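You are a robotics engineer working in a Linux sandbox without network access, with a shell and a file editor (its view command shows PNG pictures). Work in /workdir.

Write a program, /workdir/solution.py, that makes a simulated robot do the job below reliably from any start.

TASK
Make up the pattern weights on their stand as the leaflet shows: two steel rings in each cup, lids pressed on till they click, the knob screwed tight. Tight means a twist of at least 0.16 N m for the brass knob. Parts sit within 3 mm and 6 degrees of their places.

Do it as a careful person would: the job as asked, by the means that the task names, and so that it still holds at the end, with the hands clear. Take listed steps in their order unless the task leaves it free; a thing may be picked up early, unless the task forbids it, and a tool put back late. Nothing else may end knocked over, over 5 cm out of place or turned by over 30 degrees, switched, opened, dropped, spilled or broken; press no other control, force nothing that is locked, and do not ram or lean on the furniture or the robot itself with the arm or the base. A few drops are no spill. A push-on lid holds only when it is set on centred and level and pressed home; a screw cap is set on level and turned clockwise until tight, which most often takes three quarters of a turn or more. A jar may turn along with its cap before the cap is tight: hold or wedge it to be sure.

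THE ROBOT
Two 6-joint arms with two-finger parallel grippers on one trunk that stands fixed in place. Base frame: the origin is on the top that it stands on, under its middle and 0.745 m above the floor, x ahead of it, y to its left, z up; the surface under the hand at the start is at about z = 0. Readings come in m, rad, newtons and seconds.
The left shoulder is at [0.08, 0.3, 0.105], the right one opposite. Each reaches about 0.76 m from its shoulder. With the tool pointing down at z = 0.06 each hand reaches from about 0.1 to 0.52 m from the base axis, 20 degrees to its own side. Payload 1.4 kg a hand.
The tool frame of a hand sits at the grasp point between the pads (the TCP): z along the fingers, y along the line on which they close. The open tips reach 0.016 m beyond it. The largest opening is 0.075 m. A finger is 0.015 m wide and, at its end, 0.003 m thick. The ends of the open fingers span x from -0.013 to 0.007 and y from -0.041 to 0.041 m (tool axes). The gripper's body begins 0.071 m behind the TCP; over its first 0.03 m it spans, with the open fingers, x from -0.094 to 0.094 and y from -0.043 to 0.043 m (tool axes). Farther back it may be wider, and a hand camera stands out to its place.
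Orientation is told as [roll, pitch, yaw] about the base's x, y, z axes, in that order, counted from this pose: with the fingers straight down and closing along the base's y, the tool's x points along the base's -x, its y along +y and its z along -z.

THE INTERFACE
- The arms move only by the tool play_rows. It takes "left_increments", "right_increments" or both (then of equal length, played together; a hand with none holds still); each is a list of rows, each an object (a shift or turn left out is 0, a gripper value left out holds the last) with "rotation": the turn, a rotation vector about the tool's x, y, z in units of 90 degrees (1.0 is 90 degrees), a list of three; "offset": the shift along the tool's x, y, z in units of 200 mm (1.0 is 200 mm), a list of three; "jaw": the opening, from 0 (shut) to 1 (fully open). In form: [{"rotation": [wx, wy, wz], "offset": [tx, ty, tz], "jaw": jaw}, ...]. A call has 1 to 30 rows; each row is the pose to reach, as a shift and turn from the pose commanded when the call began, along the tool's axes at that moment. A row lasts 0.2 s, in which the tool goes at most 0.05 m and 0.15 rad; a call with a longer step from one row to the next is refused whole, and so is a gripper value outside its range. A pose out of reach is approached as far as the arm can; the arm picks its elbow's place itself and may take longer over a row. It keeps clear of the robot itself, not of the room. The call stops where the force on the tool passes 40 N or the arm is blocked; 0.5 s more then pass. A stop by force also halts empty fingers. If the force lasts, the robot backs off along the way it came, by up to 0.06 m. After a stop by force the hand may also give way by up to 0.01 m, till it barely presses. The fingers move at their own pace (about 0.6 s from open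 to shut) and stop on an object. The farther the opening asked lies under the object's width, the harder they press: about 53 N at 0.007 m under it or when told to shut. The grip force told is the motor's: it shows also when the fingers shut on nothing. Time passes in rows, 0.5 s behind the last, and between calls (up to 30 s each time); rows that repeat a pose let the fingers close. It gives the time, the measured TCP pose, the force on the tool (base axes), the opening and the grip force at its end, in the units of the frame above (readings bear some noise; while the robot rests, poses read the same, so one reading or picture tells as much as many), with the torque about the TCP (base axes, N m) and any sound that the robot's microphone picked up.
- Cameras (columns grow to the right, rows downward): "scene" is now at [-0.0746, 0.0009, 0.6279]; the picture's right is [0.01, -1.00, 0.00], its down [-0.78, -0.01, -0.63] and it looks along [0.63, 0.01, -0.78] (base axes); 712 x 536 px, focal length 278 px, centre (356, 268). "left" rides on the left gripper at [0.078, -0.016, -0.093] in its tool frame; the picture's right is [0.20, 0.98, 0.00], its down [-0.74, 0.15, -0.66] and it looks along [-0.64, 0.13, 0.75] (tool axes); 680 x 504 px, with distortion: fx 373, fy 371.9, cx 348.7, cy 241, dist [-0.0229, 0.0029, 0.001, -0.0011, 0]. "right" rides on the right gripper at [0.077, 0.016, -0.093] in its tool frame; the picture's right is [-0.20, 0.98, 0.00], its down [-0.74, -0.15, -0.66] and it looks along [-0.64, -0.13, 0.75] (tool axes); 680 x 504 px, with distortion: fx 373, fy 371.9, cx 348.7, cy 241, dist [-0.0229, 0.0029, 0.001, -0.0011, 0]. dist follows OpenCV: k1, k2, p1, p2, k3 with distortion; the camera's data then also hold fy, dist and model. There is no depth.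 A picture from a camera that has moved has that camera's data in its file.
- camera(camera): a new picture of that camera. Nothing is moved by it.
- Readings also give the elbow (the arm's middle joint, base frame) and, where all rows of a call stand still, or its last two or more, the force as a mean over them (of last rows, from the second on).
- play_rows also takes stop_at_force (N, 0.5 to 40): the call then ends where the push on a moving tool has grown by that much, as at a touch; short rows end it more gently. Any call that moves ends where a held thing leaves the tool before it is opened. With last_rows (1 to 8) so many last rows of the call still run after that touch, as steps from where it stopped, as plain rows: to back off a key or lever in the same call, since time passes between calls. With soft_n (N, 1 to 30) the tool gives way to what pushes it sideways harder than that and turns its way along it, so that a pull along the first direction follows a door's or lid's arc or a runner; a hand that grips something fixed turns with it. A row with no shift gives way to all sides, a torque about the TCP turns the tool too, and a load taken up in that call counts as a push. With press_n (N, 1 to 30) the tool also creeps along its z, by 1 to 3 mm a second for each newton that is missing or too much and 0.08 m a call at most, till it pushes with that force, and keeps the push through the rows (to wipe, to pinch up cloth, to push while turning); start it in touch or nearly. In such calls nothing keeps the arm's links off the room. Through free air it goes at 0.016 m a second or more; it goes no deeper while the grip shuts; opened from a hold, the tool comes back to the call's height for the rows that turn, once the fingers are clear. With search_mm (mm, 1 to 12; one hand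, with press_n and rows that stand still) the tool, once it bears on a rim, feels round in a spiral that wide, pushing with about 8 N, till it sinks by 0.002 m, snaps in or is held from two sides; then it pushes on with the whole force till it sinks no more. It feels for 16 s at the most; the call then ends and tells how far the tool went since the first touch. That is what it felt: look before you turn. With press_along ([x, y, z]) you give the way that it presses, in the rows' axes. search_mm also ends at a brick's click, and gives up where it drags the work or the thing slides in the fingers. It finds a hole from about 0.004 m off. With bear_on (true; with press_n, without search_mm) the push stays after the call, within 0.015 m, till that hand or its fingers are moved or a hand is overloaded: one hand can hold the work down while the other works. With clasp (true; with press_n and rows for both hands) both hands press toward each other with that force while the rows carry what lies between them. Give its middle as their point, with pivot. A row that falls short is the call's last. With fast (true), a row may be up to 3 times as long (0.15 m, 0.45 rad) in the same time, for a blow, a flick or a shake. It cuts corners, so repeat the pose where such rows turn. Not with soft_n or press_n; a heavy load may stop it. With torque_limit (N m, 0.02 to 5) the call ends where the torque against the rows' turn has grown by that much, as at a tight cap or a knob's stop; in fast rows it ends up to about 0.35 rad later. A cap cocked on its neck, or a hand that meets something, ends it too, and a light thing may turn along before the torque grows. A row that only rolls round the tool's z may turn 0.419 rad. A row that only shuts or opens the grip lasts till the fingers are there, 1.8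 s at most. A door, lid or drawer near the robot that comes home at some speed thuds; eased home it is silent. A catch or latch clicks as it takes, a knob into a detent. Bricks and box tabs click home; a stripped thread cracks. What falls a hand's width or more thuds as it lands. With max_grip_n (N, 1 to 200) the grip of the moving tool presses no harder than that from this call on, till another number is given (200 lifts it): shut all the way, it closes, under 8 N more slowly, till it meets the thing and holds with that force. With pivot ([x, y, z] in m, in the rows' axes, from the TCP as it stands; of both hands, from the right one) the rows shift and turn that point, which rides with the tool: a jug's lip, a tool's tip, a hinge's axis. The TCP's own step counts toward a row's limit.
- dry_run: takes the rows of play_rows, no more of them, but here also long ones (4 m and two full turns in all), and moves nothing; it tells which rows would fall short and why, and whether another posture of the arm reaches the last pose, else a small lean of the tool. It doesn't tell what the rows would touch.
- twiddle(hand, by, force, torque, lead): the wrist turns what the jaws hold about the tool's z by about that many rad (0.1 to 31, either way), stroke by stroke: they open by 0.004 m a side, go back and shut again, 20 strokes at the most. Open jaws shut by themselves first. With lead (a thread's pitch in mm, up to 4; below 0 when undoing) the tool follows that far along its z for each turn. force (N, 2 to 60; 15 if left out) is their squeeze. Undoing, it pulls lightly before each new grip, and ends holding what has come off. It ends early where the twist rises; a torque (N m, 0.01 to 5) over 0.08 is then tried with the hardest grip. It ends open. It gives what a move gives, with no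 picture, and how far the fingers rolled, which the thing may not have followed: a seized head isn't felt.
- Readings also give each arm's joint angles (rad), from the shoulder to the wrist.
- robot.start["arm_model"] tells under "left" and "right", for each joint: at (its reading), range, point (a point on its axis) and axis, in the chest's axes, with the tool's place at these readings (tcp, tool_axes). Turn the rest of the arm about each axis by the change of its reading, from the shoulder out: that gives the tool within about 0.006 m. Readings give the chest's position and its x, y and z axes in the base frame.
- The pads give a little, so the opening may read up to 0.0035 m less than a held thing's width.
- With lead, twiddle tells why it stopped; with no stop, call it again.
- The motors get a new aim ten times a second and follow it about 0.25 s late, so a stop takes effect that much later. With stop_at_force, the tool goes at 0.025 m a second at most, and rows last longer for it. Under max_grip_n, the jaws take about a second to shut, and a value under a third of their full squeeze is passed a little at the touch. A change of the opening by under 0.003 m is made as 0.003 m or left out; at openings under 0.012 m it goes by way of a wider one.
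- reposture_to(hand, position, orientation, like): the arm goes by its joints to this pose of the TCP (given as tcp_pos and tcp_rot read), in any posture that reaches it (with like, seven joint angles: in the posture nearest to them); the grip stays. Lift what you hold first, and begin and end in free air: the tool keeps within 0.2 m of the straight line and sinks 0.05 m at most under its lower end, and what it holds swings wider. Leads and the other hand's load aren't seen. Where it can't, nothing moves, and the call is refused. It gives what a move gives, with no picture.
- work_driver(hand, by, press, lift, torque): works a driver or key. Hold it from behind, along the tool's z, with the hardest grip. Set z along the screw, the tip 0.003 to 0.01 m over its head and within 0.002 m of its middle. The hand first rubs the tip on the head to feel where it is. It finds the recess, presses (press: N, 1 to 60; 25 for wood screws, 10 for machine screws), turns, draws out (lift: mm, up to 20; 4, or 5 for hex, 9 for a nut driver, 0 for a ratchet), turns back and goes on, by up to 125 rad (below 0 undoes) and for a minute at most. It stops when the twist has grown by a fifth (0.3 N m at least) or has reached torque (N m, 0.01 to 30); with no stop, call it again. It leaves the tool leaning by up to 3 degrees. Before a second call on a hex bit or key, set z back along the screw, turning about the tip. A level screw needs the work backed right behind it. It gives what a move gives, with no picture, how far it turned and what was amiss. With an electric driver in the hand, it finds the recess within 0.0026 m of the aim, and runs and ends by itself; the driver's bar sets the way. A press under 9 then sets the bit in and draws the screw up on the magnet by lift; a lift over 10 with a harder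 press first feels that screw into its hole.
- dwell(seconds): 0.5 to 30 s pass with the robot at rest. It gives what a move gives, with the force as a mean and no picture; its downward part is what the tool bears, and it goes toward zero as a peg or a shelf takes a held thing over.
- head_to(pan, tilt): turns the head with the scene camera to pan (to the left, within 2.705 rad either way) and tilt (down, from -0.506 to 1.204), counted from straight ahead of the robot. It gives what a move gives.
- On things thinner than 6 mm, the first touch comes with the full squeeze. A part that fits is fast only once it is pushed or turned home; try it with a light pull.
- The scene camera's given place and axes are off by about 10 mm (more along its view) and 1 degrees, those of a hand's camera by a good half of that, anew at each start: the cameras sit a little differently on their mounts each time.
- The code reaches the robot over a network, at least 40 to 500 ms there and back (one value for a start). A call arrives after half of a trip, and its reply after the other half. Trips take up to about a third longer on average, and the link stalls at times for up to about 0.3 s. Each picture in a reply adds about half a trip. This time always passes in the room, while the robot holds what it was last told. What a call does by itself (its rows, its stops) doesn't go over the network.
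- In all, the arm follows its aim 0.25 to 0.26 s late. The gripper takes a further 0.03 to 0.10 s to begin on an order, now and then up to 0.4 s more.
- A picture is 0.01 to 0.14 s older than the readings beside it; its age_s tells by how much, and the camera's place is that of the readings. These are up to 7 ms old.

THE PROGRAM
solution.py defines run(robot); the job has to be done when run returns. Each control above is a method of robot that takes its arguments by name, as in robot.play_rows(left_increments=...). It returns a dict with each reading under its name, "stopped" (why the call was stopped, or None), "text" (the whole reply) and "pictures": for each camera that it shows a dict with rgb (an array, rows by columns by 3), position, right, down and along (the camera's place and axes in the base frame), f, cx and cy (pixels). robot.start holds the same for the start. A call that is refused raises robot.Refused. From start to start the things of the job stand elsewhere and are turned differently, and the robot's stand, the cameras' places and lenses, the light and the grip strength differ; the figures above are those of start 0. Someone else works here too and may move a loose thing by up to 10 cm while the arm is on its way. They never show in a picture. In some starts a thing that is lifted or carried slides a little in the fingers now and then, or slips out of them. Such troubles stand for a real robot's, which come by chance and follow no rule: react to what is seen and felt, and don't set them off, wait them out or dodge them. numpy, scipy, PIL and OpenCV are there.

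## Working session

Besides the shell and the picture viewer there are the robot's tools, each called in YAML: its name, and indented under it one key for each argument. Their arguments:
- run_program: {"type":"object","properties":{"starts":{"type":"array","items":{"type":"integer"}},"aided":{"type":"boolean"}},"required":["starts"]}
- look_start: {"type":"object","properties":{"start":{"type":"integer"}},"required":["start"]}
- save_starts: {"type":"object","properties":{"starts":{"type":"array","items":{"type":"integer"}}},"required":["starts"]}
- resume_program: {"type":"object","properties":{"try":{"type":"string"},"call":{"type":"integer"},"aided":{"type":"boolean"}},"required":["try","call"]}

Start 0 reads:
time: 0.0
left_tcp_pos: [0.3971, 0.2939, 0.1272]
left_tcp_rot: [-0.012, 0.012, -0.002]
left_force: [0.6, 0.3, -0.1]
left_torque: [0.0, 0.0, -0.02]
left_opening: 0.075
left_gripper_force: 0.2
left_joint angles: [0.01, 0.442, 0.0, 1.278, 1.435, 1.557, 0.009]
left_elbow: [0.1931, 0.2988, 0.3441]
right_tcp_pos: [0.398, -0.2952, 0.1268]
right_tcp_rot: [0.009, 0.029, -0.006]
right_force: [1.3, 0.7, -0.1]
right_torque: [-0.01, -0.02, 0.01]
right_opening: 0.075
right_gripper_force: 0.1
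right_joint angles: [0.007, 0.463, 0.0, 1.251, 1.456, 1.562, 0.012]
right_elbow: [0.198, -0.299, 0.341]
chest position: [0.0001, -0.0001, 0.105]
chest axes: [[1.0, 0.0, 0.0], [0.0, 1.0, 0.0], [0.0, 0.0, 1.0]]
head pan, tilt: [0.01, 0.892]
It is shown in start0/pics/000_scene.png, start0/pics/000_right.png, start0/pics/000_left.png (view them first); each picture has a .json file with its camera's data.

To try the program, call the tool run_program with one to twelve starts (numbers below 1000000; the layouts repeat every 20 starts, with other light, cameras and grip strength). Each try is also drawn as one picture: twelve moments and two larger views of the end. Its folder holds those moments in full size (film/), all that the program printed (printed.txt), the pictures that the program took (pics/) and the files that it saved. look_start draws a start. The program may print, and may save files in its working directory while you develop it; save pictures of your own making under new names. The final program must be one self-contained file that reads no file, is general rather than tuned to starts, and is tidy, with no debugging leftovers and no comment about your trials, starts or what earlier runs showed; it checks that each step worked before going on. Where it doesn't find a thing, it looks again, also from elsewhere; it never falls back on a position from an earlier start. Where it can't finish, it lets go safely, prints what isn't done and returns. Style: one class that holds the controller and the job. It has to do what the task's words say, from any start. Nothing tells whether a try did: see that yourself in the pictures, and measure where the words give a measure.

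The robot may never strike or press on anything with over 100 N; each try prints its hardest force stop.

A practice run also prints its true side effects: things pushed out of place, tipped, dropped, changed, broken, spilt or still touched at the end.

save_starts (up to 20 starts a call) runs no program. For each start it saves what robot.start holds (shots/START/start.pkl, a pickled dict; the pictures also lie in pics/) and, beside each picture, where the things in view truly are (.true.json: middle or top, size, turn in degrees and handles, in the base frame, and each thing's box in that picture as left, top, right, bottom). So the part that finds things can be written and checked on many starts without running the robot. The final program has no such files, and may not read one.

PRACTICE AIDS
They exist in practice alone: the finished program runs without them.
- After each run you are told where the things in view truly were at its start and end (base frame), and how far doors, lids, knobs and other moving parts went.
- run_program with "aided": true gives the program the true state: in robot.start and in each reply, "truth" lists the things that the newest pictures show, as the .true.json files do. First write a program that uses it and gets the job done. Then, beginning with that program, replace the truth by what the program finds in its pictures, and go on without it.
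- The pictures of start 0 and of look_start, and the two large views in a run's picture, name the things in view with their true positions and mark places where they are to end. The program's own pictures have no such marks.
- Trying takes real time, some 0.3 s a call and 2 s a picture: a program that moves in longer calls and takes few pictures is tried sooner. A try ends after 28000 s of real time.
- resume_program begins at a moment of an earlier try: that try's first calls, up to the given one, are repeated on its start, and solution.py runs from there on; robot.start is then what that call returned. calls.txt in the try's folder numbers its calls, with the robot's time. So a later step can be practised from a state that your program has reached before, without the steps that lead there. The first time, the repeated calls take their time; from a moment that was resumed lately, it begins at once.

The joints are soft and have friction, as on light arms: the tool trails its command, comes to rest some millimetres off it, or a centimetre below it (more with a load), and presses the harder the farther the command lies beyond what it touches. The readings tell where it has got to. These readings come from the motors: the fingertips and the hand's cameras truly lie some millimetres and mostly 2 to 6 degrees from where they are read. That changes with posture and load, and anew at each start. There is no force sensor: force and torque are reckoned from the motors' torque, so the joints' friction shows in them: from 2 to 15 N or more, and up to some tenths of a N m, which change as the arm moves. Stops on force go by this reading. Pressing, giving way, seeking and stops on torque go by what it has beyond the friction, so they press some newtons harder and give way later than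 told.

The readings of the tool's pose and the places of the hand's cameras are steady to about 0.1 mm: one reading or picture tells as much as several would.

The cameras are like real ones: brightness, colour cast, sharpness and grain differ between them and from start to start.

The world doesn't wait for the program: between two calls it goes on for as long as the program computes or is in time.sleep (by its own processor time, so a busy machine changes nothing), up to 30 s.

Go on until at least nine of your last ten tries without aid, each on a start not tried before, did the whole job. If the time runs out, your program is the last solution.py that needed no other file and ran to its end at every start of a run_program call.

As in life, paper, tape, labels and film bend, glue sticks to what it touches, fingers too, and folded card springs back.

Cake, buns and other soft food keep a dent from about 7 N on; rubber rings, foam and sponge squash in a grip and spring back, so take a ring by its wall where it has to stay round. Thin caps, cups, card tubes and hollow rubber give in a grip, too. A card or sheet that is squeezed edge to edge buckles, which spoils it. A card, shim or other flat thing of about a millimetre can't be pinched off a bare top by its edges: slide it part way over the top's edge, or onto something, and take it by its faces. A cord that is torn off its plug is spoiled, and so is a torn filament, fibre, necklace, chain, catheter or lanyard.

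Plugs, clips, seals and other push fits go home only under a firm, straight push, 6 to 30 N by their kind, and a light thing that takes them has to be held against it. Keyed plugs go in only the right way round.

```bash
cd /workdir; ls -laR . | head -50; cat start0/pics/*.json; nproc; free -g; python3 -V
```

```text
.:
total 16
drwxr-xr-x  4 agent agent 4096 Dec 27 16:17 .
drwxr-xr-x 22 root  root  4096 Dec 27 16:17 ..
drwxr-xr-x  2 agent agent 4096 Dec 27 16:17 pics
drwxr-xr-x  3 agent agent 4096 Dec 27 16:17 start0

./pics:
total 8
drwxr-xr-x 2 agent agent 4096 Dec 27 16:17 .
drwxr-xr-x 4 agent agent 4096 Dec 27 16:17 ..

./start0:
total 12
drwxr-xr-x 3 agent agent 4096 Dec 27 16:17 .
drwxr-xr-x 4 agent agent 4096 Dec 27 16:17 ..
drwxr-xr-x 2 agent agent 4096 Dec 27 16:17 pics

./start0/pics:
total 1440
drwxr-xr-x 2 agent agent   4096 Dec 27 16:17 .
drwxr-xr-x 3 agent agent   4096 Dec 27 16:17 ..
-rw-r--r-- 1 agent agent    276 Jan  1  1970 000_left.json
-rw-r--r-- 1 agent agent 451067 Jan  1  1970 000_left.png
-rw-r--r-- 1 agent agent    277 Jan  1  1970 000_right.json
-rw-r--r-- 1 agent agent 491077 Jan  1  1970 000_right.png
-rw-r--r-- 1 agent agent    199 Jan  1  1970 000_scene.json
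-rw-r--r-- 1 agent agent 507463 Jan  1  1970 000_scene.png
{"position": [0.3216, 0.2787, 0.2221], "right": [-0.2025, 0.9792, -0.0109], "down": [0.746, 0.1614, 0.6461], "along": [0.6344, 0.1227, -0.7632], "f": 373.0, "cx": 348.7, "cy": 241.0, "fy": 371.9, "dist": [-0.0229, 0.0029, 0.001, -0.0011, 0], "model": "radial", "age_s": 0.086}{"position": [0.3234, -0.2806, 0.2219], "right": [0.2079, 0.9782, 0.0021], "down": [0.7563, -0.162, 0.6339], "along": [0.6204, -0.1302, -0.7734], "f": 373.0, "cx": 348.7, "cy": 241.0, "fy": 371.9, "dist": [-0.0229, 0.0029, 0.001, -0.0011, 0], "model": "radial", "age_s": 0.072}{"position": [-0.0746, 0.0009, 0.6279], "right": [0.0107, -0.9999, 0.0], "down": [-0.7781, -0.0084, -0.6281], "along": [0.6281, 0.0067, -0.7781], "f": 277.8, "cx": 356.0, "cy": 268.0, "age_s": 0.078}2
               total        used        free      shared  buff/cache   available
Mem:               3           0           3           0           0           3
Swap:              0           0           0
Python 3.13.15
```

View /workdir/start0/pics/000_scene.png

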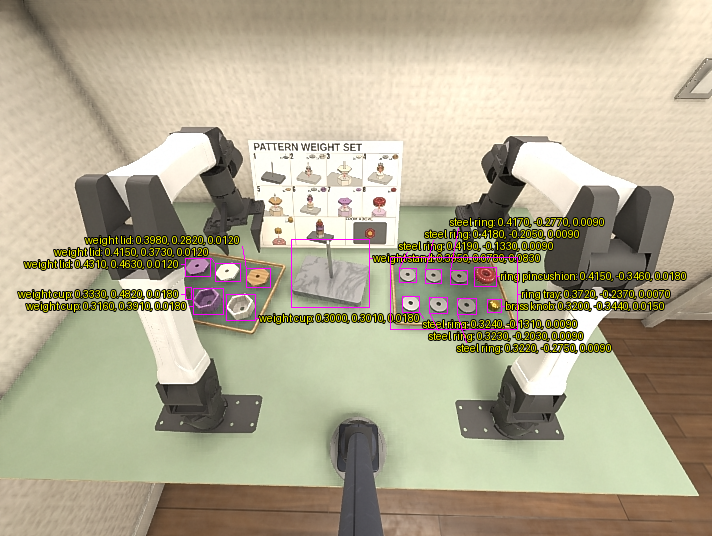

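View /workdir/start0/pics/000_left.png

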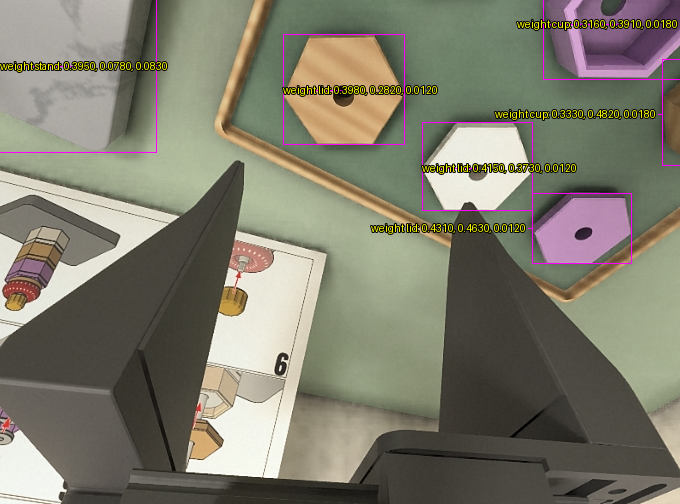

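View /workdir/start0/pics/000_right.png

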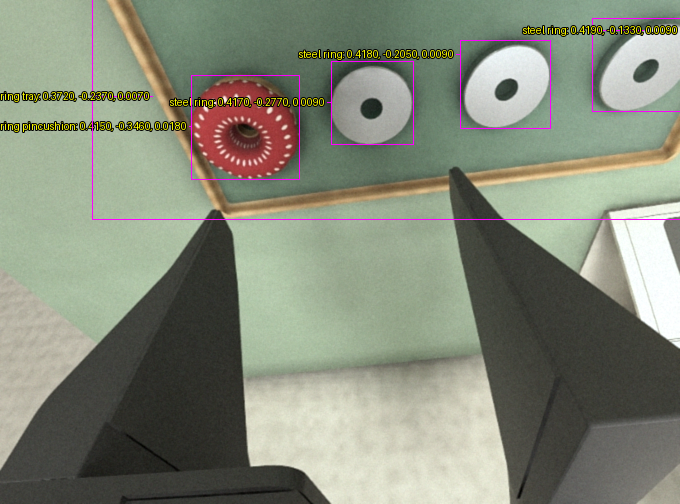

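save_starts:
  starts: [0,1,2,3,4,5,6,7,8,9,10,11,12,13,14,15,16,17,18,19]

```text
shots/0: start.pkl, pics/000_scene.true.json, pics/000_right.true.json, pics/000_left.true.json
shots/1: start.pkl, pics/000_scene.true.json, pics/000_right.true.json, pics/000_left.true.json
shots/2: start.pkl, pics/000_scene.true.json, pics/000_right.true.json, pics/000_left.true.json
shots/3: start.pkl, pics/000_scene.true.json, pics/000_right.true.json, pics/000_left.true.json
shots/4: start.pkl, pics/000_scene.true.json, pics/000_right.true.json, pics/000_left.true.json
shots/5: start.pkl, pics/000_scene.true.json, pics/000_right.true.json, pics/000_left.true.json
shots/6: start.pkl, pics/000_scene.true.json, pics/000_right.true.json, pics/000_left.true.json
shots/7: start.pkl, pics/000_scene.true.json, pics/000_right.true.json, pics/000_left.true.json
shots/8: start.pkl, pics/000_scene.true.json, pics/000_right.true.json, pics/000_left.true.json
shots/9: start.pkl, pics/000_scene.true.json, pics/000_right.true.json, pics/000_left.true.json
shots/10: start.pkl, pics/000_scene.true.json, pics/000_right.true.json, pics/000_left.true.json
shots/11: start.pkl, pics/000_scene.true.json, pics/000_right.true.json, pics/000_left.true.json
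shots/12: start.pkl, pics/000_scene.true.json, pics/000_right.true.json, pics/000_left.true.json
shots/13: start.pkl, pics/000_scene.true.json, pics/000_right.true.json, pics/000_left.true.json
shots/14: start.pkl, pics/000_scene.true.json, pics/000_right.true.json, pics/000_left.true.json
shots/15: start.pkl, pics/000_scene.true.json, pics/000_right.true.json, pics/000_left.true.json
shots/16: start.pkl, pics/000_scene.true.json, pics/000_right.true.json, pics/000_left.true.json
shots/17: start.pkl, pics/000_scene.true.json, pics/000_right.true.json, pics/000_left.true.json
shots/18: start.pkl, pics/000_scene.true.json, pics/000_right.true.json, pics/000_left.true.json
shots/19: start.pkl, pics/000_scene.true.json, pics/000_right.true.json, pics/000_left.true.json
```

look_start:
  start: 1

```text
time: 0.0
left_tcp_pos: [0.3992, 0.2946, 0.1046]
left_tcp_rot: [-0.012, 0.002, 0.002]
left_force: [0.4, -0.4, -0.4]
left_torque: [0.05, 0.01, -0.01]
left_opening: 0.075
left_gripper_force: 0.2
left_joint angles: [0.009, 0.436, 0.0, 1.374, 1.333, 1.559, 0.01]
left_elbow: [0.1911, 0.2988, 0.3441]
right_tcp_pos: [0.3988, -0.2944, 0.1207]
right_tcp_rot: [0.01, 0.021, 0.0]
right_force: [0.3, 0.5, 0.6]
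right_torque: [0.06, 0.02, 0.0]
right_opening: 0.075
right_gripper_force: 0.1
right_joint angles: [0.01, 0.456, 0.0, 1.285, 1.422, 1.56, 0.01]
right_elbow: [0.1961, -0.2992, 0.3419]
chest position: [-0.0001, 0.0001, 0.1049]
chest axes: [[1.0, 0.0, 0.0], [0.0, 1.0, 0.0], [0.0, 0.0, 1.0]]
head pan, tilt: [-0.056, 0.855]
pictures: runs/002_start1/pics/000_scene.png, runs/002_start1/pics/000_right.png, runs/002_start1/pics/000_left.png
```

```bash
cd /workdir; ls shots/0 shots/0/pics; cat shots/0/pics/000_scene.true.json; echo; python3 -c "
import pickle
s=pickle.load(open('shots/0/start.pkl','rb'))
for k,v in s.items():
    if k=='pictures':
        for c,p in v.items():
            print(c,{a:(b if a!='rgb' else b.shape) for a,b in p.items()})
    else: print(k,':',v)
"; pip list 2>/dev/null
```

```text
shots/0:
pics
start.pkl

shots/0/pics:
000_left.json
000_left.png
000_left.true.json
000_right.json
000_right.png
000_right.true.json
000_scene.json
000_scene.png
000_scene.true.json
{"time_s": 0.0, "things": [{"name": "weight stand", "centre": [0.395, 0.078, 0.083], "size": [0.19, 0.13, 0.165], "yaw": -102.0, "tilt": 0, "foot_top_z": [0.0, 0.165], "box": [291, 239, 369, 307]}, {"name": "weight cup", "centre": [0.3, 0.301, 0.018], "size": [0.056, 0.065, 0.027], "yaw": -101.0, "tilt": 0, "foot_top_z": [0.005, 0.032], "box": [226, 294, 255, 320]}, {"name": "steel ring", "centre": [0.324, -0.131, 0.009], "size": [0.045, 0.045, 0.008], "yaw": -91.0, "tilt": 0, "foot_top_z": [0.005, 0.013], "box": [402, 296, 419, 312]}, {"name": "steel ring", "centre": [0.419, -0.133, 0.009], "size": [0.045, 0.045, 0.008], "yaw": -91.0, "tilt": 0, "foot_top_z": [0.005, 0.013], "box": [399, 268, 416, 282]}, {"name": "weight cup", "centre": [0.333, 0.482, 0.018], "size": [0.056, 0.065, 0.027], "yaw":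 -101.0, "tilt": 0, "foot_top_z": [0.005, 0.032], "box": [185, 287, 191, 299]}, {"name": "steel ring", "centre": [0.323, -0.203, 0.009], "size": [0.045, 0.045, 0.008], "yaw": -91.0, "tilt": 0, "foot_top_z": [0.005, 0.013], "box": [429, 297, 447, 313]}, {"name": "steel ring", "centre": [0.418, -0.205, 0.009], "size": [0.045, 0.045, 0.008], "yaw": -91.0, "tilt": 0, "foot_top_z": [0.005, 0.013], "box": [425, 269, 441, 283]}, {"name": "weight cup", "centre": [0.316, 0.391, 0.018], "size": [0.056, 0.065, 0.027], "yaw": -101.0, "tilt": 0, "foot_top_z": [0.005, 0.032], "box": [193, 288, 223, 314]}, {"name": "steel ring", "centre": [0.322, -0.275, 0.009], "size": [0.045, 0.045, 0.008], "yaw": -91.0, "tilt": 0, "foot_top_z": [0.005, 0.013], "box": [457, 298, 476, 314]}, {"name": "steel ring", "centre": [0.417, -0.277, 0.009], "size": [0.045, 0.045, 0.008], "yaw": -91.0, "tilt": 0, "foot_top_z": [0.005, 0.013], "box": [450, 270, 467, 284]}, {"name": "ring pincushion", "centre": [0.415, -0.346, 0.018], "size": [0.056, 0.056, 0.025], "yaw": -91.0, "tilt": 0, "foot_top_z": [0.005, 0.03], "box": [474, 267, 496, 286]}, {"name": "weight lid", "centre": [0.415, 0.373, 0.012], "size": [0.056, 0.065, 0.014], "yaw": -101.0, "tilt": 0, "foot_top_z": [0.005, 0.019], "box": [215, 263, 240, 281]}, {"name": "weight lid", "centre": [0.398, 0.282, 0.012], "size": [0.056, 0.065, 0.014], "yaw": -101.0, "tilt": 0, "foot_top_z": [0.005, 0.019], "box": [246, 268, 270, 287]}, {"name": "weight lid", "centre": [0.431, 0.463, 0.012], "size": [0.056, 0.065, 0.014], "yaw": -101.0, "tilt": 0, "foot_top_z": [0.005, 0.019], "box": [185, 258, 210, 276]}, {"name": "brass knob", "centre": [0.32, -0.344, 0.015], "size": [0.028, 0.027, 0.02], "yaw": -91.0, "tilt": 0, "foot_top_z": [0.005, 0.025], "box": [487, 299, 501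, 312]}, {"name": "ring tray", "centre": [0.372, -0.237, 0.007], "size": [0.3, 0.22, 0.013], "yaw": -91.0, "tilt": 0, "foot_top_z": [0.0, 0.013], "box": [390, 257, 517, 329]}]}
stopped : None
text : time: 0.0
left_tcp_pos: [0.3971, 0.2939, 0.1272]
left_tcp_rot: [-0.012, 0.012, -0.002]
left_force: [0.6, 0.3, -0.1]
left_torque: [0.0, 0.0, -0.02]
left_opening: 0.075
left_gripper_force: 0.2
left_joint angles: [0.01, 0.442, 0.0, 1.278, 1.435, 1.557, 0.009]
left_elbow: [0.1931, 0.2988, 0.3441]
right_tcp_pos: [0.398, -0.2952, 0.1268]
right_tcp_rot: [0.009, 0.029, -0.006]
right_force: [1.3, 0.7, -0.1]
right_torque: [-0.01, -0.02, 0.01]
right_opening: 0.075
right_gripper_force: 0.1
right_joint angles: [0.007, 0.463, 0.0, 1.251, 1.456, 1.562, 0.012]
right_elbow: [0.198, -0.299, 0.341]
chest position: [0.0001, -0.0001, 0.105]
chest axes: [[1.0, 0.0, 0.0], [0.0, 1.0, 0.0], [0.0, 0.0, 1.0]]
head pan, tilt: [0.01, 0.892]
time : 0.0
left_tcp_pos : [0.3971, 0.2939, 0.1272]
left_tcp_rot : [-0.012, 0.012, -0.002]
left_force : [0.6, 0.3, -0.1]
left_torque : [0.0, 0.0, -0.02]
left_opening : 0.075
left_gripper_force : 0.2
left_joint angles : [0.01, 0.442, 0.0, 1.278, 1.435, 1.557, 0.009]
left_elbow : [0.1931, 0.2988, 0.3441]
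right_tcp_pos : [0.398, -0.2952, 0.1268]
right_tcp_rot : [0.009, 0.029, -0.006]
right_force : [1.3, 0.7, -0.1]
right_torque : [-0.01, -0.02, 0.01]
right_opening : 0.075
right_gripper_force : 0.1
right_joint angles : [0.007, 0.463, 0.0, 1.251, 1.456, 1.562, 0.012]
right_elbow : [0.198, -0.299, 0.341]
chest position : [0.0001, -0.0001, 0.105]
chest axes : [[1.0, 0.0, 0.0], [0.0, 1.0, 0.0], [0.0, 0.0, 1.0]]
head pan, tilt : [0.01, 0.892]
scene {'position': array([-0.0746,  0.0009,  0.6279]), 'right': array([ 0.0107, -0.9999,  0.    ]), 'down': array([-0.7781, -0.0084, -0.6281]), 'along': array([ 0.6281,  0.0067, -0.7781]), 'f': 277.8, 'cx': 356.0, 'cy': 268.0, 'age_s': 0.078, 'rgb': (536, 712, 3)}
right {'position': array([ 0.3234, -0.2806,  0.2219]), 'right': array([0.2079, 0.9782, 0.0021]), 'down': array([ 0.7563, -0.162 ,  0.6339]), 'along': array([ 0.6204, -0.1302, -0.7734]), 'f': 373.0, 'cx': 348.7, 'cy': 241.0, 'fy': 371.9, 'dist': array([-0.0229,  0.0029,  0.001 , -0.0011,  0.    ]), 'model': 'radial', 'age_s': 0.072, 'rgb': (504, 680, 3)}
left {'position': array([0.3216, 0.2787, 0.2221]), 'right': array([-0.2025,  0.9792, -0.0109]), 'down': array([0.746 , 0.1614, 0.6461]), 'along': array([ 0.6344,  0.1227, -0.7632]), 'f': 373.0, 'cx': 348.7, 'cy': 241.0, 'fy': 371.9, 'dist': array([-0.0229,  0.0029,  0.001 , -0.0011,  0.    ]), 'model': 'radial', 'age_s': 0.086, 'rgb': (504, 680, 3)}
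arm_model : {'left': {'at': [0.00977, 0.44087, 0.0, 1.2781, 1.43396, 1.55771, 0.0089], 'range': [[-2.58309, 3.01942], [-1.53589, 2.05949], [0.0, 0.0], [0.03491, 3.05433], [-1.53589, 1.53589], [0.03491, 3.10669], [-2.05949, 2.05949]], 'point': [[0.06, 0.3, -0.0409], [0.08, 0.2998, 0.0], [0.08, 0.2998, 0.0], [0.1927, 0.2987, 0.2388], [0.4438, 0.2962, 0.262], [0.4825, 0.2959, 0.1875], [0.4426, 0.2958, 0.1527]], 'axis': [[0.0, 0.0, -1.0], [0.0098, 1.0, 0.0], [0.0, 0.0, 0.0], [0.0098, 1.0, 0.0], [0.0098, 1.0, 0.0], [0.9999, -0.0098, -0.0114], [0.0115, 0.013, 0.9998]], 'slides': [False, False, False, False, False, False, False], 'tcp': [0.3971, 0.2941, 0.0222], 'tool_axes': [[-0.9999, 0.0009, 0.0115], [0.0007, 0.9999, -0.0131], [-0.0115, -0.013, -0.9998]]}, 'right': {'at': [0.00768, 0.46304, 0.0, 1.25105, 1.4563, 1.56172, 0.01257], 'range': [[-2.58309, 3.01942], [-1.53589, 2.05949], [0.0, 0.0], [0.03491, 3.05433], [-1.53589, 1.53589], [0.03491, 3.10669], [-2.05949, 2.05949]], 'point': [[0.06, -0.3, -0.0409], [0.08, -0.2998, 0.0], [0.08, -0.2998, 0.0], [0.1979, -0.2989, 0.2362], [0.4489, -0.297, 0.2607], [0.4863, -0.2967, 0.1855], [0.4458, -0.2967, 0.1514]], 'axis': [[0.0, 0.0, 1.0], [-0.0077, 1.0, 0.0], [0.0, 0.0, 0.0], [-0.0077, 1.0, 0.0], [-0.0077, 1.0, 0.0], [-0.9996, -0.0077, 0.0288], [-0.0288, 0.0089, -0.9995]], 'slides': [False, False, False, False, False, False, False], 'tcp': [0.398, -0.2953, 0.0217], 'tool_axes': [[-0.9996, 0.0049, 0.0289], [0.0051, 0.9999, 0.0088], [-0.0288, 0.0089, -0.9995]]}}
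```

View /workdir/runs/002_start1/pics/000_scene.png

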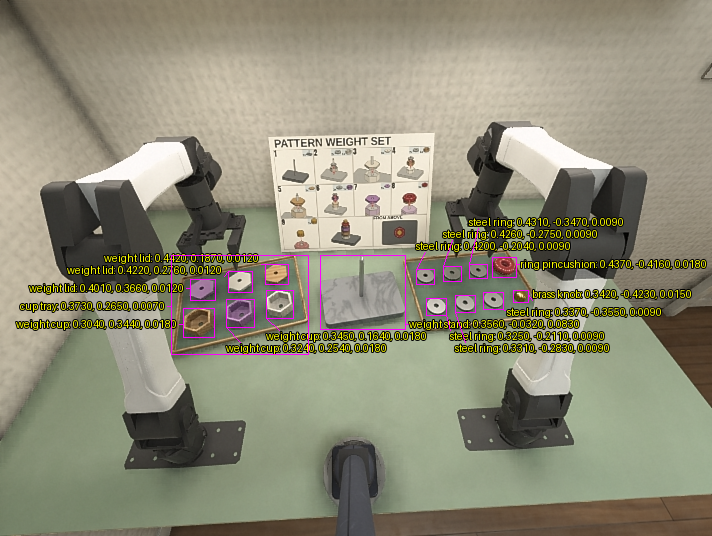

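```bash
cd /workdir; mkdir -p tools my; cat > tools/mont.py <<'E'
import pickle, numpy as np, cv2, json
ims=[]
for s in range(20):
    st=pickle.load(open(f'shots/{s}/start.pkl','rb'))
    im=st['pictures']['scene']['rgb'][110:380,130:590].copy()
    cv2.putText(im,str(s),(5,20),0,0.7,(255,0,0),2)
    ims.append(im)
    T=json.load(open(f'shots/{s}/pics/000_scene.true.json'))['things']
    print(s, st['head pan, tilt'], st['left_tcp_pos'], st['right_tcp_pos'], st['pictures']['scene']['f'], st['pictures']['left']['f'],st['pictures']['right']['f'])
    for t in T:
        if t['name'] in('weight stand','ring tray','cup tray','brass knob','ring pincushion'): print('   ',t['name'],t['centre'],t['size'],t['yaw'])
    print('    cups',[(t['centre'],t['size'],t['yaw']) for t in T if t['name']=='weight cup'])
    print('    lids',[(t['centre'],t['yaw']) for t in T if t['name']=='weight lid'])
    print('    other',set(t['name'] for t in T)-{'weight stand','ring tray','cup tray','brass knob','ring pincushion','weight cup','weight lid','steel ring'})
for k in range(2):
    m=np.vstack([np.hstack(ims[k*10+i*3:k*10+i*3+3]) for i in range(3)]+[np.hstack([ims[k*10+9]]*3)])
    cv2.imwrite(f'my/mont{k}.png',m[:,:,::-1])
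E
python3 tools/mont.py
```

```text
0 [0.01, 0.892] [0.3971, 0.2939, 0.1272] [0.398, -0.2952, 0.1268] 277.8 373.0 373.0
    weight stand [0.395, 0.078, 0.083] [0.19, 0.13, 0.165] -102.0
    ring pincushion [0.415, -0.346, 0.018] [0.056, 0.056, 0.025] -91.0
    brass knob [0.32, -0.344, 0.015] [0.028, 0.027, 0.02] -91.0
    ring tray [0.372, -0.237, 0.007] [0.3, 0.22, 0.013] -91.0
    cups [([0.3, 0.301, 0.018], [0.056, 0.065, 0.027], -101.0), ([0.333, 0.482, 0.018], [0.056, 0.065, 0.027], -101.0), ([0.316, 0.391, 0.018], [0.056, 0.065, 0.027], -101.0)]
    lids [([0.415, 0.373, 0.012], -101.0), ([0.398, 0.282, 0.012], -101.0), ([0.431, 0.463, 0.012], -101.0)]
    other set()
1 [-0.056, 0.855] [0.3992, 0.2946, 0.1046] [0.3988, -0.2944, 0.1207] 297.0 373.0 373.0
    weight stand [0.356, -0.032, 0.083] [0.19, 0.13, 0.165] -82.0
    ring pincushion [0.437, -0.416, 0.018] [0.056, 0.056, 0.025] -85.0
    brass knob [0.342, -0.423, 0.015] [0.028, 0.027, 0.02] -85.0
    cup tray [0.373, 0.265, 0.007] [0.3, 0.22, 0.013] -77.0
    cups [([0.345, 0.164, 0.018], [0.056, 0.065, 0.027], -77.0), ([0.304, 0.344, 0.018], [0.056, 0.065, 0.027], -77.0), ([0.324, 0.254, 0.018], [0.056, 0.065, 0.027], -77.0)]
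    lids [([0.422, 0.276, 0.012], -77.0), ([0.442, 0.187, 0.012], -77.0), ([0.401, 0.366, 0.012], -77.0)]
    other set()
2 [0.115, 0.991] [0.398, 0.2944, 0.1153] [0.3986, -0.2945, 0.1203] 354.5 373.0 373.0
    weight stand [0.324, 0.078, 0.083] [0.19, 0.13, 0.165] -85.0
    ring pincushion [0.34, -0.333, 0.018] [0.056, 0.056, 0.025] -103.0
    brass knob [0.248, -0.312, 0.015] [0.028, 0.027, 0.02] -103.0
    ring tray [0.32, -0.217, 0.007] [0.3, 0.22, 0.013] -103.0
    cup tray [0.288, 0.357, 0.007] [0.3, 0.22, 0.013] -91.0
    cups [([0.236, 0.266, 0.018], [0.056, 0.065, 0.027], -91.0), ([0.238, 0.358, 0.018], [0.056, 0.065, 0.027], -91.0)]
    lids [([0.338, 0.356, 0.012], -91.0), ([0.336, 0.264, 0.012], -91.0), ([0.34, 0.448, 0.012], -91.0)]
    other set()
3 [-0.019, 0.965] [0.3986, 0.2946, 0.1162] [0.3981, -0.2952, 0.1216] 323.1 373.0 373.0
    weight stand [0.288, -0.018, 0.083] [0.19, 0.13, 0.165] -95.0
    ring pincushion [0.374, -0.434, 0.018] [0.056, 0.056, 0.025] -86.0
    ring tray [0.32, -0.33, 0.007] [0.3, 0.22, 0.013] -86.0
    cup tray [0.312, 0.26, 0.007] [0.3, 0.22, 0.013] -91.0
    cups [([0.26, 0.169, 0.018], [0.056, 0.065, 0.027], -91.0), ([0.264, 0.353, 0.018], [0.056, 0.065, 0.027], -91.0), ([0.262, 0.261, 0.018], [0.056, 0.065, 0.027], -91.0)]
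    lids [([0.362, 0.258, 0.012], -91.0), ([0.36, 0.166, 0.012], -91.0), ([0.364, 0.35, 0.012], -91.0)]
    other set()
4 [0.164, 0.822] [0.3989, 0.2948, 0.1155] [0.3986, -0.2946, 0.1206] 314.8 373.0 373.0
    weight stand [0.359, 0.072, 0.083] [0.19, 0.13, 0.165] -91.0
    ring pincushion [0.393, -0.315, 0.018] [0.056, 0.056, 0.025] -88.0
    brass knob [0.298, -0.318, 0.015] [0.028, 0.027, 0.02] -88.0
    cup tray [0.351, 0.375, 0.007] [0.3, 0.22, 0.013] -105.0
    cups [([0.279, 0.299, 0.018], [0.056, 0.065, 0.027], -105.0), ([0.326, 0.477, 0.018], [0.056, 0.065, 0.027], -105.0), ([0.302, 0.388, 0.018], [0.056, 0.065, 0.027], -105.0)]
    lids [([0.399, 0.363, 0.012], -105.0), ([0.376, 0.274, 0.012], -105.0), ([0.423, 0.452, 0.012], -105.0)]
    other set()
5 [0.11, 0.78] [0.3979, 0.2949, 0.1165] [0.3973, -0.2951, 0.1217] 306.9 373.0 373.0
    weight stand [0.387, 0.086, 0.083] [0.19, 0.13, 0.165] -78.0
    ring pincushion [0.414, -0.33, 0.018] [0.056, 0.056, 0.025] -80.0
    brass knob [0.32, -0.347, 0.015] [0.028, 0.027, 0.02] -80.0
    ring tray [0.35, -0.232, 0.007] [0.3, 0.22, 0.013] -80.0
    cup tray [0.331, 0.393, 0.007] [0.3, 0.22, 0.013] -82.0
    cups [([0.294, 0.295, 0.018], [0.056, 0.065, 0.027], -82.0), ([0.282, 0.386, 0.018], [0.056, 0.065, 0.027], -82.0)]
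    lids [([0.381, 0.4, 0.012], -82.0), ([0.393, 0.308, 0.012], -82.0), ([0.368, 0.491, 0.012], -82.0)]
    other set()
6 [-0.026, 1.012] [0.3976, 0.2957, 0.1263] [0.3964, -0.2953, 0.1285] 326.1 373.0 373.0
    weight stand [0.248, -0.024, 0.083] [0.19, 0.13, 0.165] -94.0
    ring pincushion [0.294, -0.419, 0.018] [0.056, 0.056, 0.025] -99.0
    ring tray [0.267, -0.305, 0.007] [0.3, 0.22, 0.013] -99.0
    cup tray [0.255, 0.253, 0.007] [0.3, 0.22, 0.013] -94.0
    cups [([0.198, 0.165, 0.018], [0.056, 0.065, 0.027], -94.0), ([0.212, 0.349, 0.018], [0.056, 0.065, 0.027], -94.0), ([0.205, 0.257, 0.018], [0.056, 0.065, 0.027], -94.0)]
    lids [([0.305, 0.249, 0.012], -94.0), ([0.298, 0.158, 0.012], -94.0), ([0.312, 0.341, 0.012], -94.0)]
    other set()
7 [-0.113, 0.895] [0.3993, 0.2943, 0.1156] [0.3984, -0.295, 0.1206] 304.6 373.0 373.0
    weight stand [0.36, -0.006, 0.083] [0.19, 0.13, 0.165] -84.0
    ring pincushion [0.399, -0.407, 0.018] [0.056, 0.056, 0.025] -89.0
    brass knob [0.304, -0.409, 0.015] [0.028, 0.027, 0.02] -89.0
    cup tray [0.344, 0.28, 0.007] [0.3, 0.22, 0.013] -93.0
    cups [([0.289, 0.191, 0.018], [0.056, 0.065, 0.027], -93.0), ([0.299, 0.375, 0.018], [0.056, 0.065, 0.027], -93.0), ([0.294, 0.283, 0.018], [0.056, 0.065, 0.027], -93.0)]
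    lids [([0.394, 0.277, 0.012], -93.0), ([0.389, 0.185, 0.012], -93.0), ([0.399, 0.369, 0.012], -93.0)]
    other set()
8 [0.082, 0.74] [0.3978, 0.2945, 0.1172] [0.3967, -0.2954, 0.1226] 313.2 373.0 373.0
    weight stand [0.388, 0.019, 0.083] [0.19, 0.13, 0.165] -105.0
    ring pincushion [0.385, -0.389, 0.018] [0.056, 0.056, 0.025] -92.0
    brass knob [0.29, -0.385, 0.015] [0.028, 0.027, 0.02] -92.0
    cup tray [0.374, 0.337, 0.007] [0.3, 0.22, 0.013] -79.0
    cups [([0.343, 0.237, 0.018], [0.056, 0.065, 0.027], -79.0), ([0.307, 0.417, 0.018], [0.056, 0.065, 0.027], -79.0), ([0.325, 0.327, 0.018], [0.056, 0.065, 0.027], -79.0)]
    lids [([0.423, 0.347, 0.012], -79.0), ([0.441, 0.256, 0.012], -79.0), ([0.405, 0.437, 0.012], -79.0)]
    other set()
9 [-0.073, 1.073] [0.3986, 0.2946, 0.116] [0.3981, -0.295, 0.1214] 275.9 373.0 373.0
    weight stand [0.34, -0.034, 0.083] [0.19, 0.13, 0.165] -97.0
    ring pincushion [0.314, -0.436, 0.018] [0.056, 0.056, 0.025] -102.0
    cup tray [0.296, 0.258, 0.007] [0.3, 0.22, 0.013] -75.0
    ring tray [0.292, -0.321, 0.007] [0.3, 0.22, 0.013] -102.0
    cups [([0.272, 0.156, 0.018], [0.056, 0.065, 0.027], -75.0), ([0.224, 0.334, 0.018], [0.056, 0.065, 0.027], -75.0), ([0.248, 0.245, 0.018], [0.056, 0.065, 0.027], -75.0)]
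    lids [([0.345, 0.271, 0.012], -75.0), ([0.369, 0.182, 0.012], -75.0), ([0.321, 0.36, 0.012], -75.0)]
    other set()
10 [0.15, 0.942] [0.3971, 0.295, 0.1152] [0.399, -0.2952, 0.1201] 369.8 373.0 373.0
    weight stand [0.333, 0.073, 0.083] [0.19, 0.13, 0.165] -92.0
    ring pincushion [0.35, -0.323, 0.018] [0.056, 0.056, 0.025] -101.0
    brass knob [0.257, -0.305, 0.015] [0.028, 0.027, 0.02] -101.0
    ring tray [0.326, -0.208, 0.007] [0.3, 0.22, 0.013] -101.0
    cups [([0.29, 0.289, 0.018], [0.056, 0.065, 0.027], -73.0), ([0.237, 0.465, 0.018], [0.056, 0.065, 0.027], -73.0), ([0.264, 0.377, 0.018], [0.056, 0.065, 0.027], -73.0)]
    lids [([0.36, 0.405, 0.012], -73.0), ([0.386, 0.317, 0.012], -73.0), ([0.333, 0.494, 0.012], -73.0)]
    other set()
11 [0.037, 0.747] [0.3937, 0.2946, 0.1158] [0.3983, -0.2955, 0.1211] 302.3 373.0 373.0
    weight stand [0.351, -0.041, 0.083] [0.19, 0.13, 0.165] -90.0
    ring pincushion [0.395, -0.415, 0.018] [0.056, 0.056, 0.025] -87.0
    brass knob [0.3, -0.419, 0.015] [0.028, 0.027, 0.02] -87.0
    ring tray [0.345, -0.309, 0.007] [0.3, 0.22, 0.013] -87.0
    cups [([0.309, 0.153, 0.018], [0.056, 0.065, 0.027], -78.0), ([0.272, 0.333, 0.018], [0.056, 0.065, 0.027], -78.0), ([0.29, 0.243, 0.018], [0.056, 0.065, 0.027], -78.0)]
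    lids [([0.388, 0.264, 0.012], -78.0), ([0.407, 0.173, 0.012], -78.0), ([0.369, 0.354, 0.012], -78.0)]
    other set()
12 [0.208, 0.853] [0.3984, 0.2951, 0.1154] [0.3994, -0.2952, 0.1201] 314.6 373.0 373.0
    weight stand [0.338, 0.108, 0.083] [0.19, 0.13, 0.165] -90.0
    ring pincushion [0.375, -0.265, 0.018] [0.056, 0.056, 0.025] -90.0
    brass knob [0.28, -0.264, 0.015] [0.028, 0.027, 0.02] -90.0
    cup tray [0.384, 0.438, 0.007] [0.3, 0.22, 0.013] -98.0
    ring tray [0.331, -0.157, 0.007] [0.3, 0.22, 0.013] -90.0
    cups [([0.322, 0.354, 0.018], [0.056, 0.065, 0.027], -98.0), ([0.335, 0.445, 0.018], [0.056, 0.065, 0.027], -98.0)]
    lids [([0.434, 0.431, 0.012], -98.0), ([0.421, 0.34, 0.012], -98.0), ([0.447, 0.522, 0.012], -98.0)]
    other set()
13 [0.164, 0.827] [0.3979, 0.2946, 0.116] [0.3994, -0.2945, 0.1206] 362.8 373.0 373.0
    weight stand [0.341, 0.146, 0.083] [0.19, 0.13, 0.165] -94.0
    ring pincushion [0.374, -0.28, 0.018] [0.056, 0.056, 0.025] -101.0
    brass knob [0.281, -0.262, 0.015] [0.028, 0.027, 0.02] -101.0
    cup tray [0.357, 0.419, 0.007] [0.3, 0.22, 0.013] -93.0
    ring tray [0.35, -0.166, 0.007] [0.3, 0.22, 0.013] -101.0
    cups [([0.302, 0.33, 0.018], [0.056, 0.065, 0.027], -93.0), ([0.307, 0.422, 0.018], [0.056, 0.065, 0.027], -93.0)]
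    lids [([0.407, 0.417, 0.012], -93.0), ([0.402, 0.325, 0.012], -93.0), ([0.411, 0.509, 0.012], -93.0)]
    other set()
14 [-0.065, 0.974] [0.3991, 0.295, 0.1177] [0.3961, -0.2949, 0.1229] 313.0 373.0 373.0
    weight stand [0.328, -0.024, 0.083] [0.19, 0.13, 0.165] -74.0
    ring pincushion [0.356, -0.438, 0.018] [0.056, 0.056, 0.025] -94.0
    ring tray [0.318, -0.328, 0.007] [0.3, 0.22, 0.013] -94.0
    cup tray [0.312, 0.258, 0.007] [0.3, 0.22, 0.013] -93.0
    cups [([0.258, 0.169, 0.018], [0.056, 0.065, 0.027], -93.0), ([0.266, 0.353, 0.018], [0.056, 0.065, 0.027], -93.0), ([0.262, 0.261, 0.018], [0.056, 0.065, 0.027], -93.0)]
    lids [([0.362, 0.256, 0.012], -93.0), ([0.358, 0.164, 0.012], -93.0), ([0.366, 0.348, 0.012], -93.0)]
    other set()
15 [0.093, 0.848] [0.397, 0.2956, 0.1157] [0.399, -0.2946, 0.121] 304.6 373.0 373.0
    weight stand [0.378, 0.081, 0.083] [0.19, 0.13, 0.165] -93.0
    ring pincushion [0.431, -0.315, 0.018] [0.056, 0.056, 0.025] -71.0
    brass knob [0.341, -0.346, 0.015] [0.028, 0.027, 0.02] -71.0
    cup tray [0.35, 0.363, 0.007] [0.3, 0.22, 0.013] -91.0
    cups [([0.298, 0.271, 0.018], [0.056, 0.065, 0.027], -91.0), ([0.302, 0.455, 0.018], [0.056, 0.065, 0.027], -91.0), ([0.3, 0.363, 0.018], [0.056, 0.065, 0.027], -91.0)]
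    lids [([0.4, 0.362, 0.012], -91.0), ([0.398, 0.27, 0.012], -91.0), ([0.402, 0.454, 0.012], -91.0)]
    other set()
16 [0.0, 0.965] [0.3966, 0.2947, 0.1157] [0.398, -0.2952, 0.1207] 297.8 373.0 373.0
    weight stand [0.392, -0.048, 0.083] [0.19, 0.13, 0.165] -92.0
    ring pincushion [0.39, -0.45, 0.018] [0.056, 0.056, 0.025] -97.0
    brass knob [0.295, -0.439, 0.015] [0.028, 0.027, 0.02] -97.0
    cup tray [0.352, 0.243, 0.007] [0.3, 0.22, 0.013] -107.0
    cups [([0.277, 0.17, 0.018], [0.056, 0.065, 0.027], -107.0), ([0.331, 0.345, 0.018], [0.056, 0.065, 0.027], -107.0), ([0.304, 0.257, 0.018], [0.056, 0.065, 0.027], -107.0)]
    lids [([0.4, 0.228, 0.012], -107.0), ([0.373, 0.14, 0.012], -107.0), ([0.427, 0.316, 0.012], -107.0)]
    other set()
17 [0.075, 0.932] [0.3989, 0.2951, 0.1083] [0.4001, -0.2951, 0.124] 353.1 373.0 373.0
    weight stand [0.338, 0.038, 0.083] [0.19, 0.13, 0.165] -100.0
    ring pincushion [0.34, -0.375, 0.018] [0.056, 0.056, 0.025] -97.0
    brass knob [0.246, -0.364, 0.015] [0.028, 0.027, 0.02] -97.0
    cup tray [0.301, 0.345, 0.007] [0.3, 0.22, 0.013] -81.0
    ring tray [0.308, -0.263, 0.007] [0.3, 0.22, 0.013] -97.0
    cups [([0.267, 0.246, 0.018], [0.056, 0.065, 0.027], -81.0), ([0.252, 0.337, 0.018], [0.056, 0.065, 0.027], -81.0)]
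    lids [([0.35, 0.353, 0.012], -81.0), ([0.366, 0.262, 0.012], -81.0), ([0.335, 0.444, 0.012], -81.0)]
    other set()
18 [0.152, 1.051] [0.3993, 0.2941, 0.1134] [0.3977, -0.2952, 0.1209] 265.3 373.0 373.0
    weight stand [0.389, 0.074, 0.083] [0.19, 0.13, 0.165] -53.0
    ring pincushion [0.407, -0.341, 0.018] [0.056, 0.056, 0.025] -83.0
    brass knob [0.313, -0.353, 0.015] [0.028, 0.027, 0.02] -83.0
    ring tray [0.349, -0.24, 0.007] [0.3, 0.22, 0.013] -83.0
    cups [([0.279, 0.291, 0.018], [0.056, 0.065, 0.027], -97.0), ([0.3, 0.474, 0.018], [0.056, 0.065, 0.027], -97.0), ([0.29, 0.382, 0.018], [0.056, 0.065, 0.027], -97.0)]
    lids [([0.389, 0.371, 0.012], -97.0), ([0.378, 0.279, 0.012], -97.0), ([0.399, 0.462, 0.012], -97.0)]
    other set()
19 [-0.017, 0.88] [0.3964, 0.295, 0.1115] [0.4005, -0.2952, 0.1202] 343.3 373.0 373.0
    weight stand [0.383, -0.03, 0.083] [0.19, 0.13, 0.165] -113.0
    ring pincushion [0.39, -0.418, 0.018] [0.056, 0.056, 0.025] -90.0
    brass knob [0.295, -0.418, 0.015] [0.028, 0.027, 0.02] -90.0
    cup tray [0.375, 0.293, 0.007] [0.3, 0.22, 0.013] -91.0
    cups [([0.324, 0.202, 0.018], [0.056, 0.065, 0.027], -91.0), ([0.326, 0.386, 0.018], [0.056, 0.065, 0.027], -91.0), ([0.325, 0.294, 0.018], [0.056, 0.065, 0.027], -91.0)]
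    lids [([0.425, 0.293, 0.012], -91.0), ([0.424, 0.201, 0.012], -91.0), ([0.426, 0.385, 0.012], -91.0)]
    other set()
```

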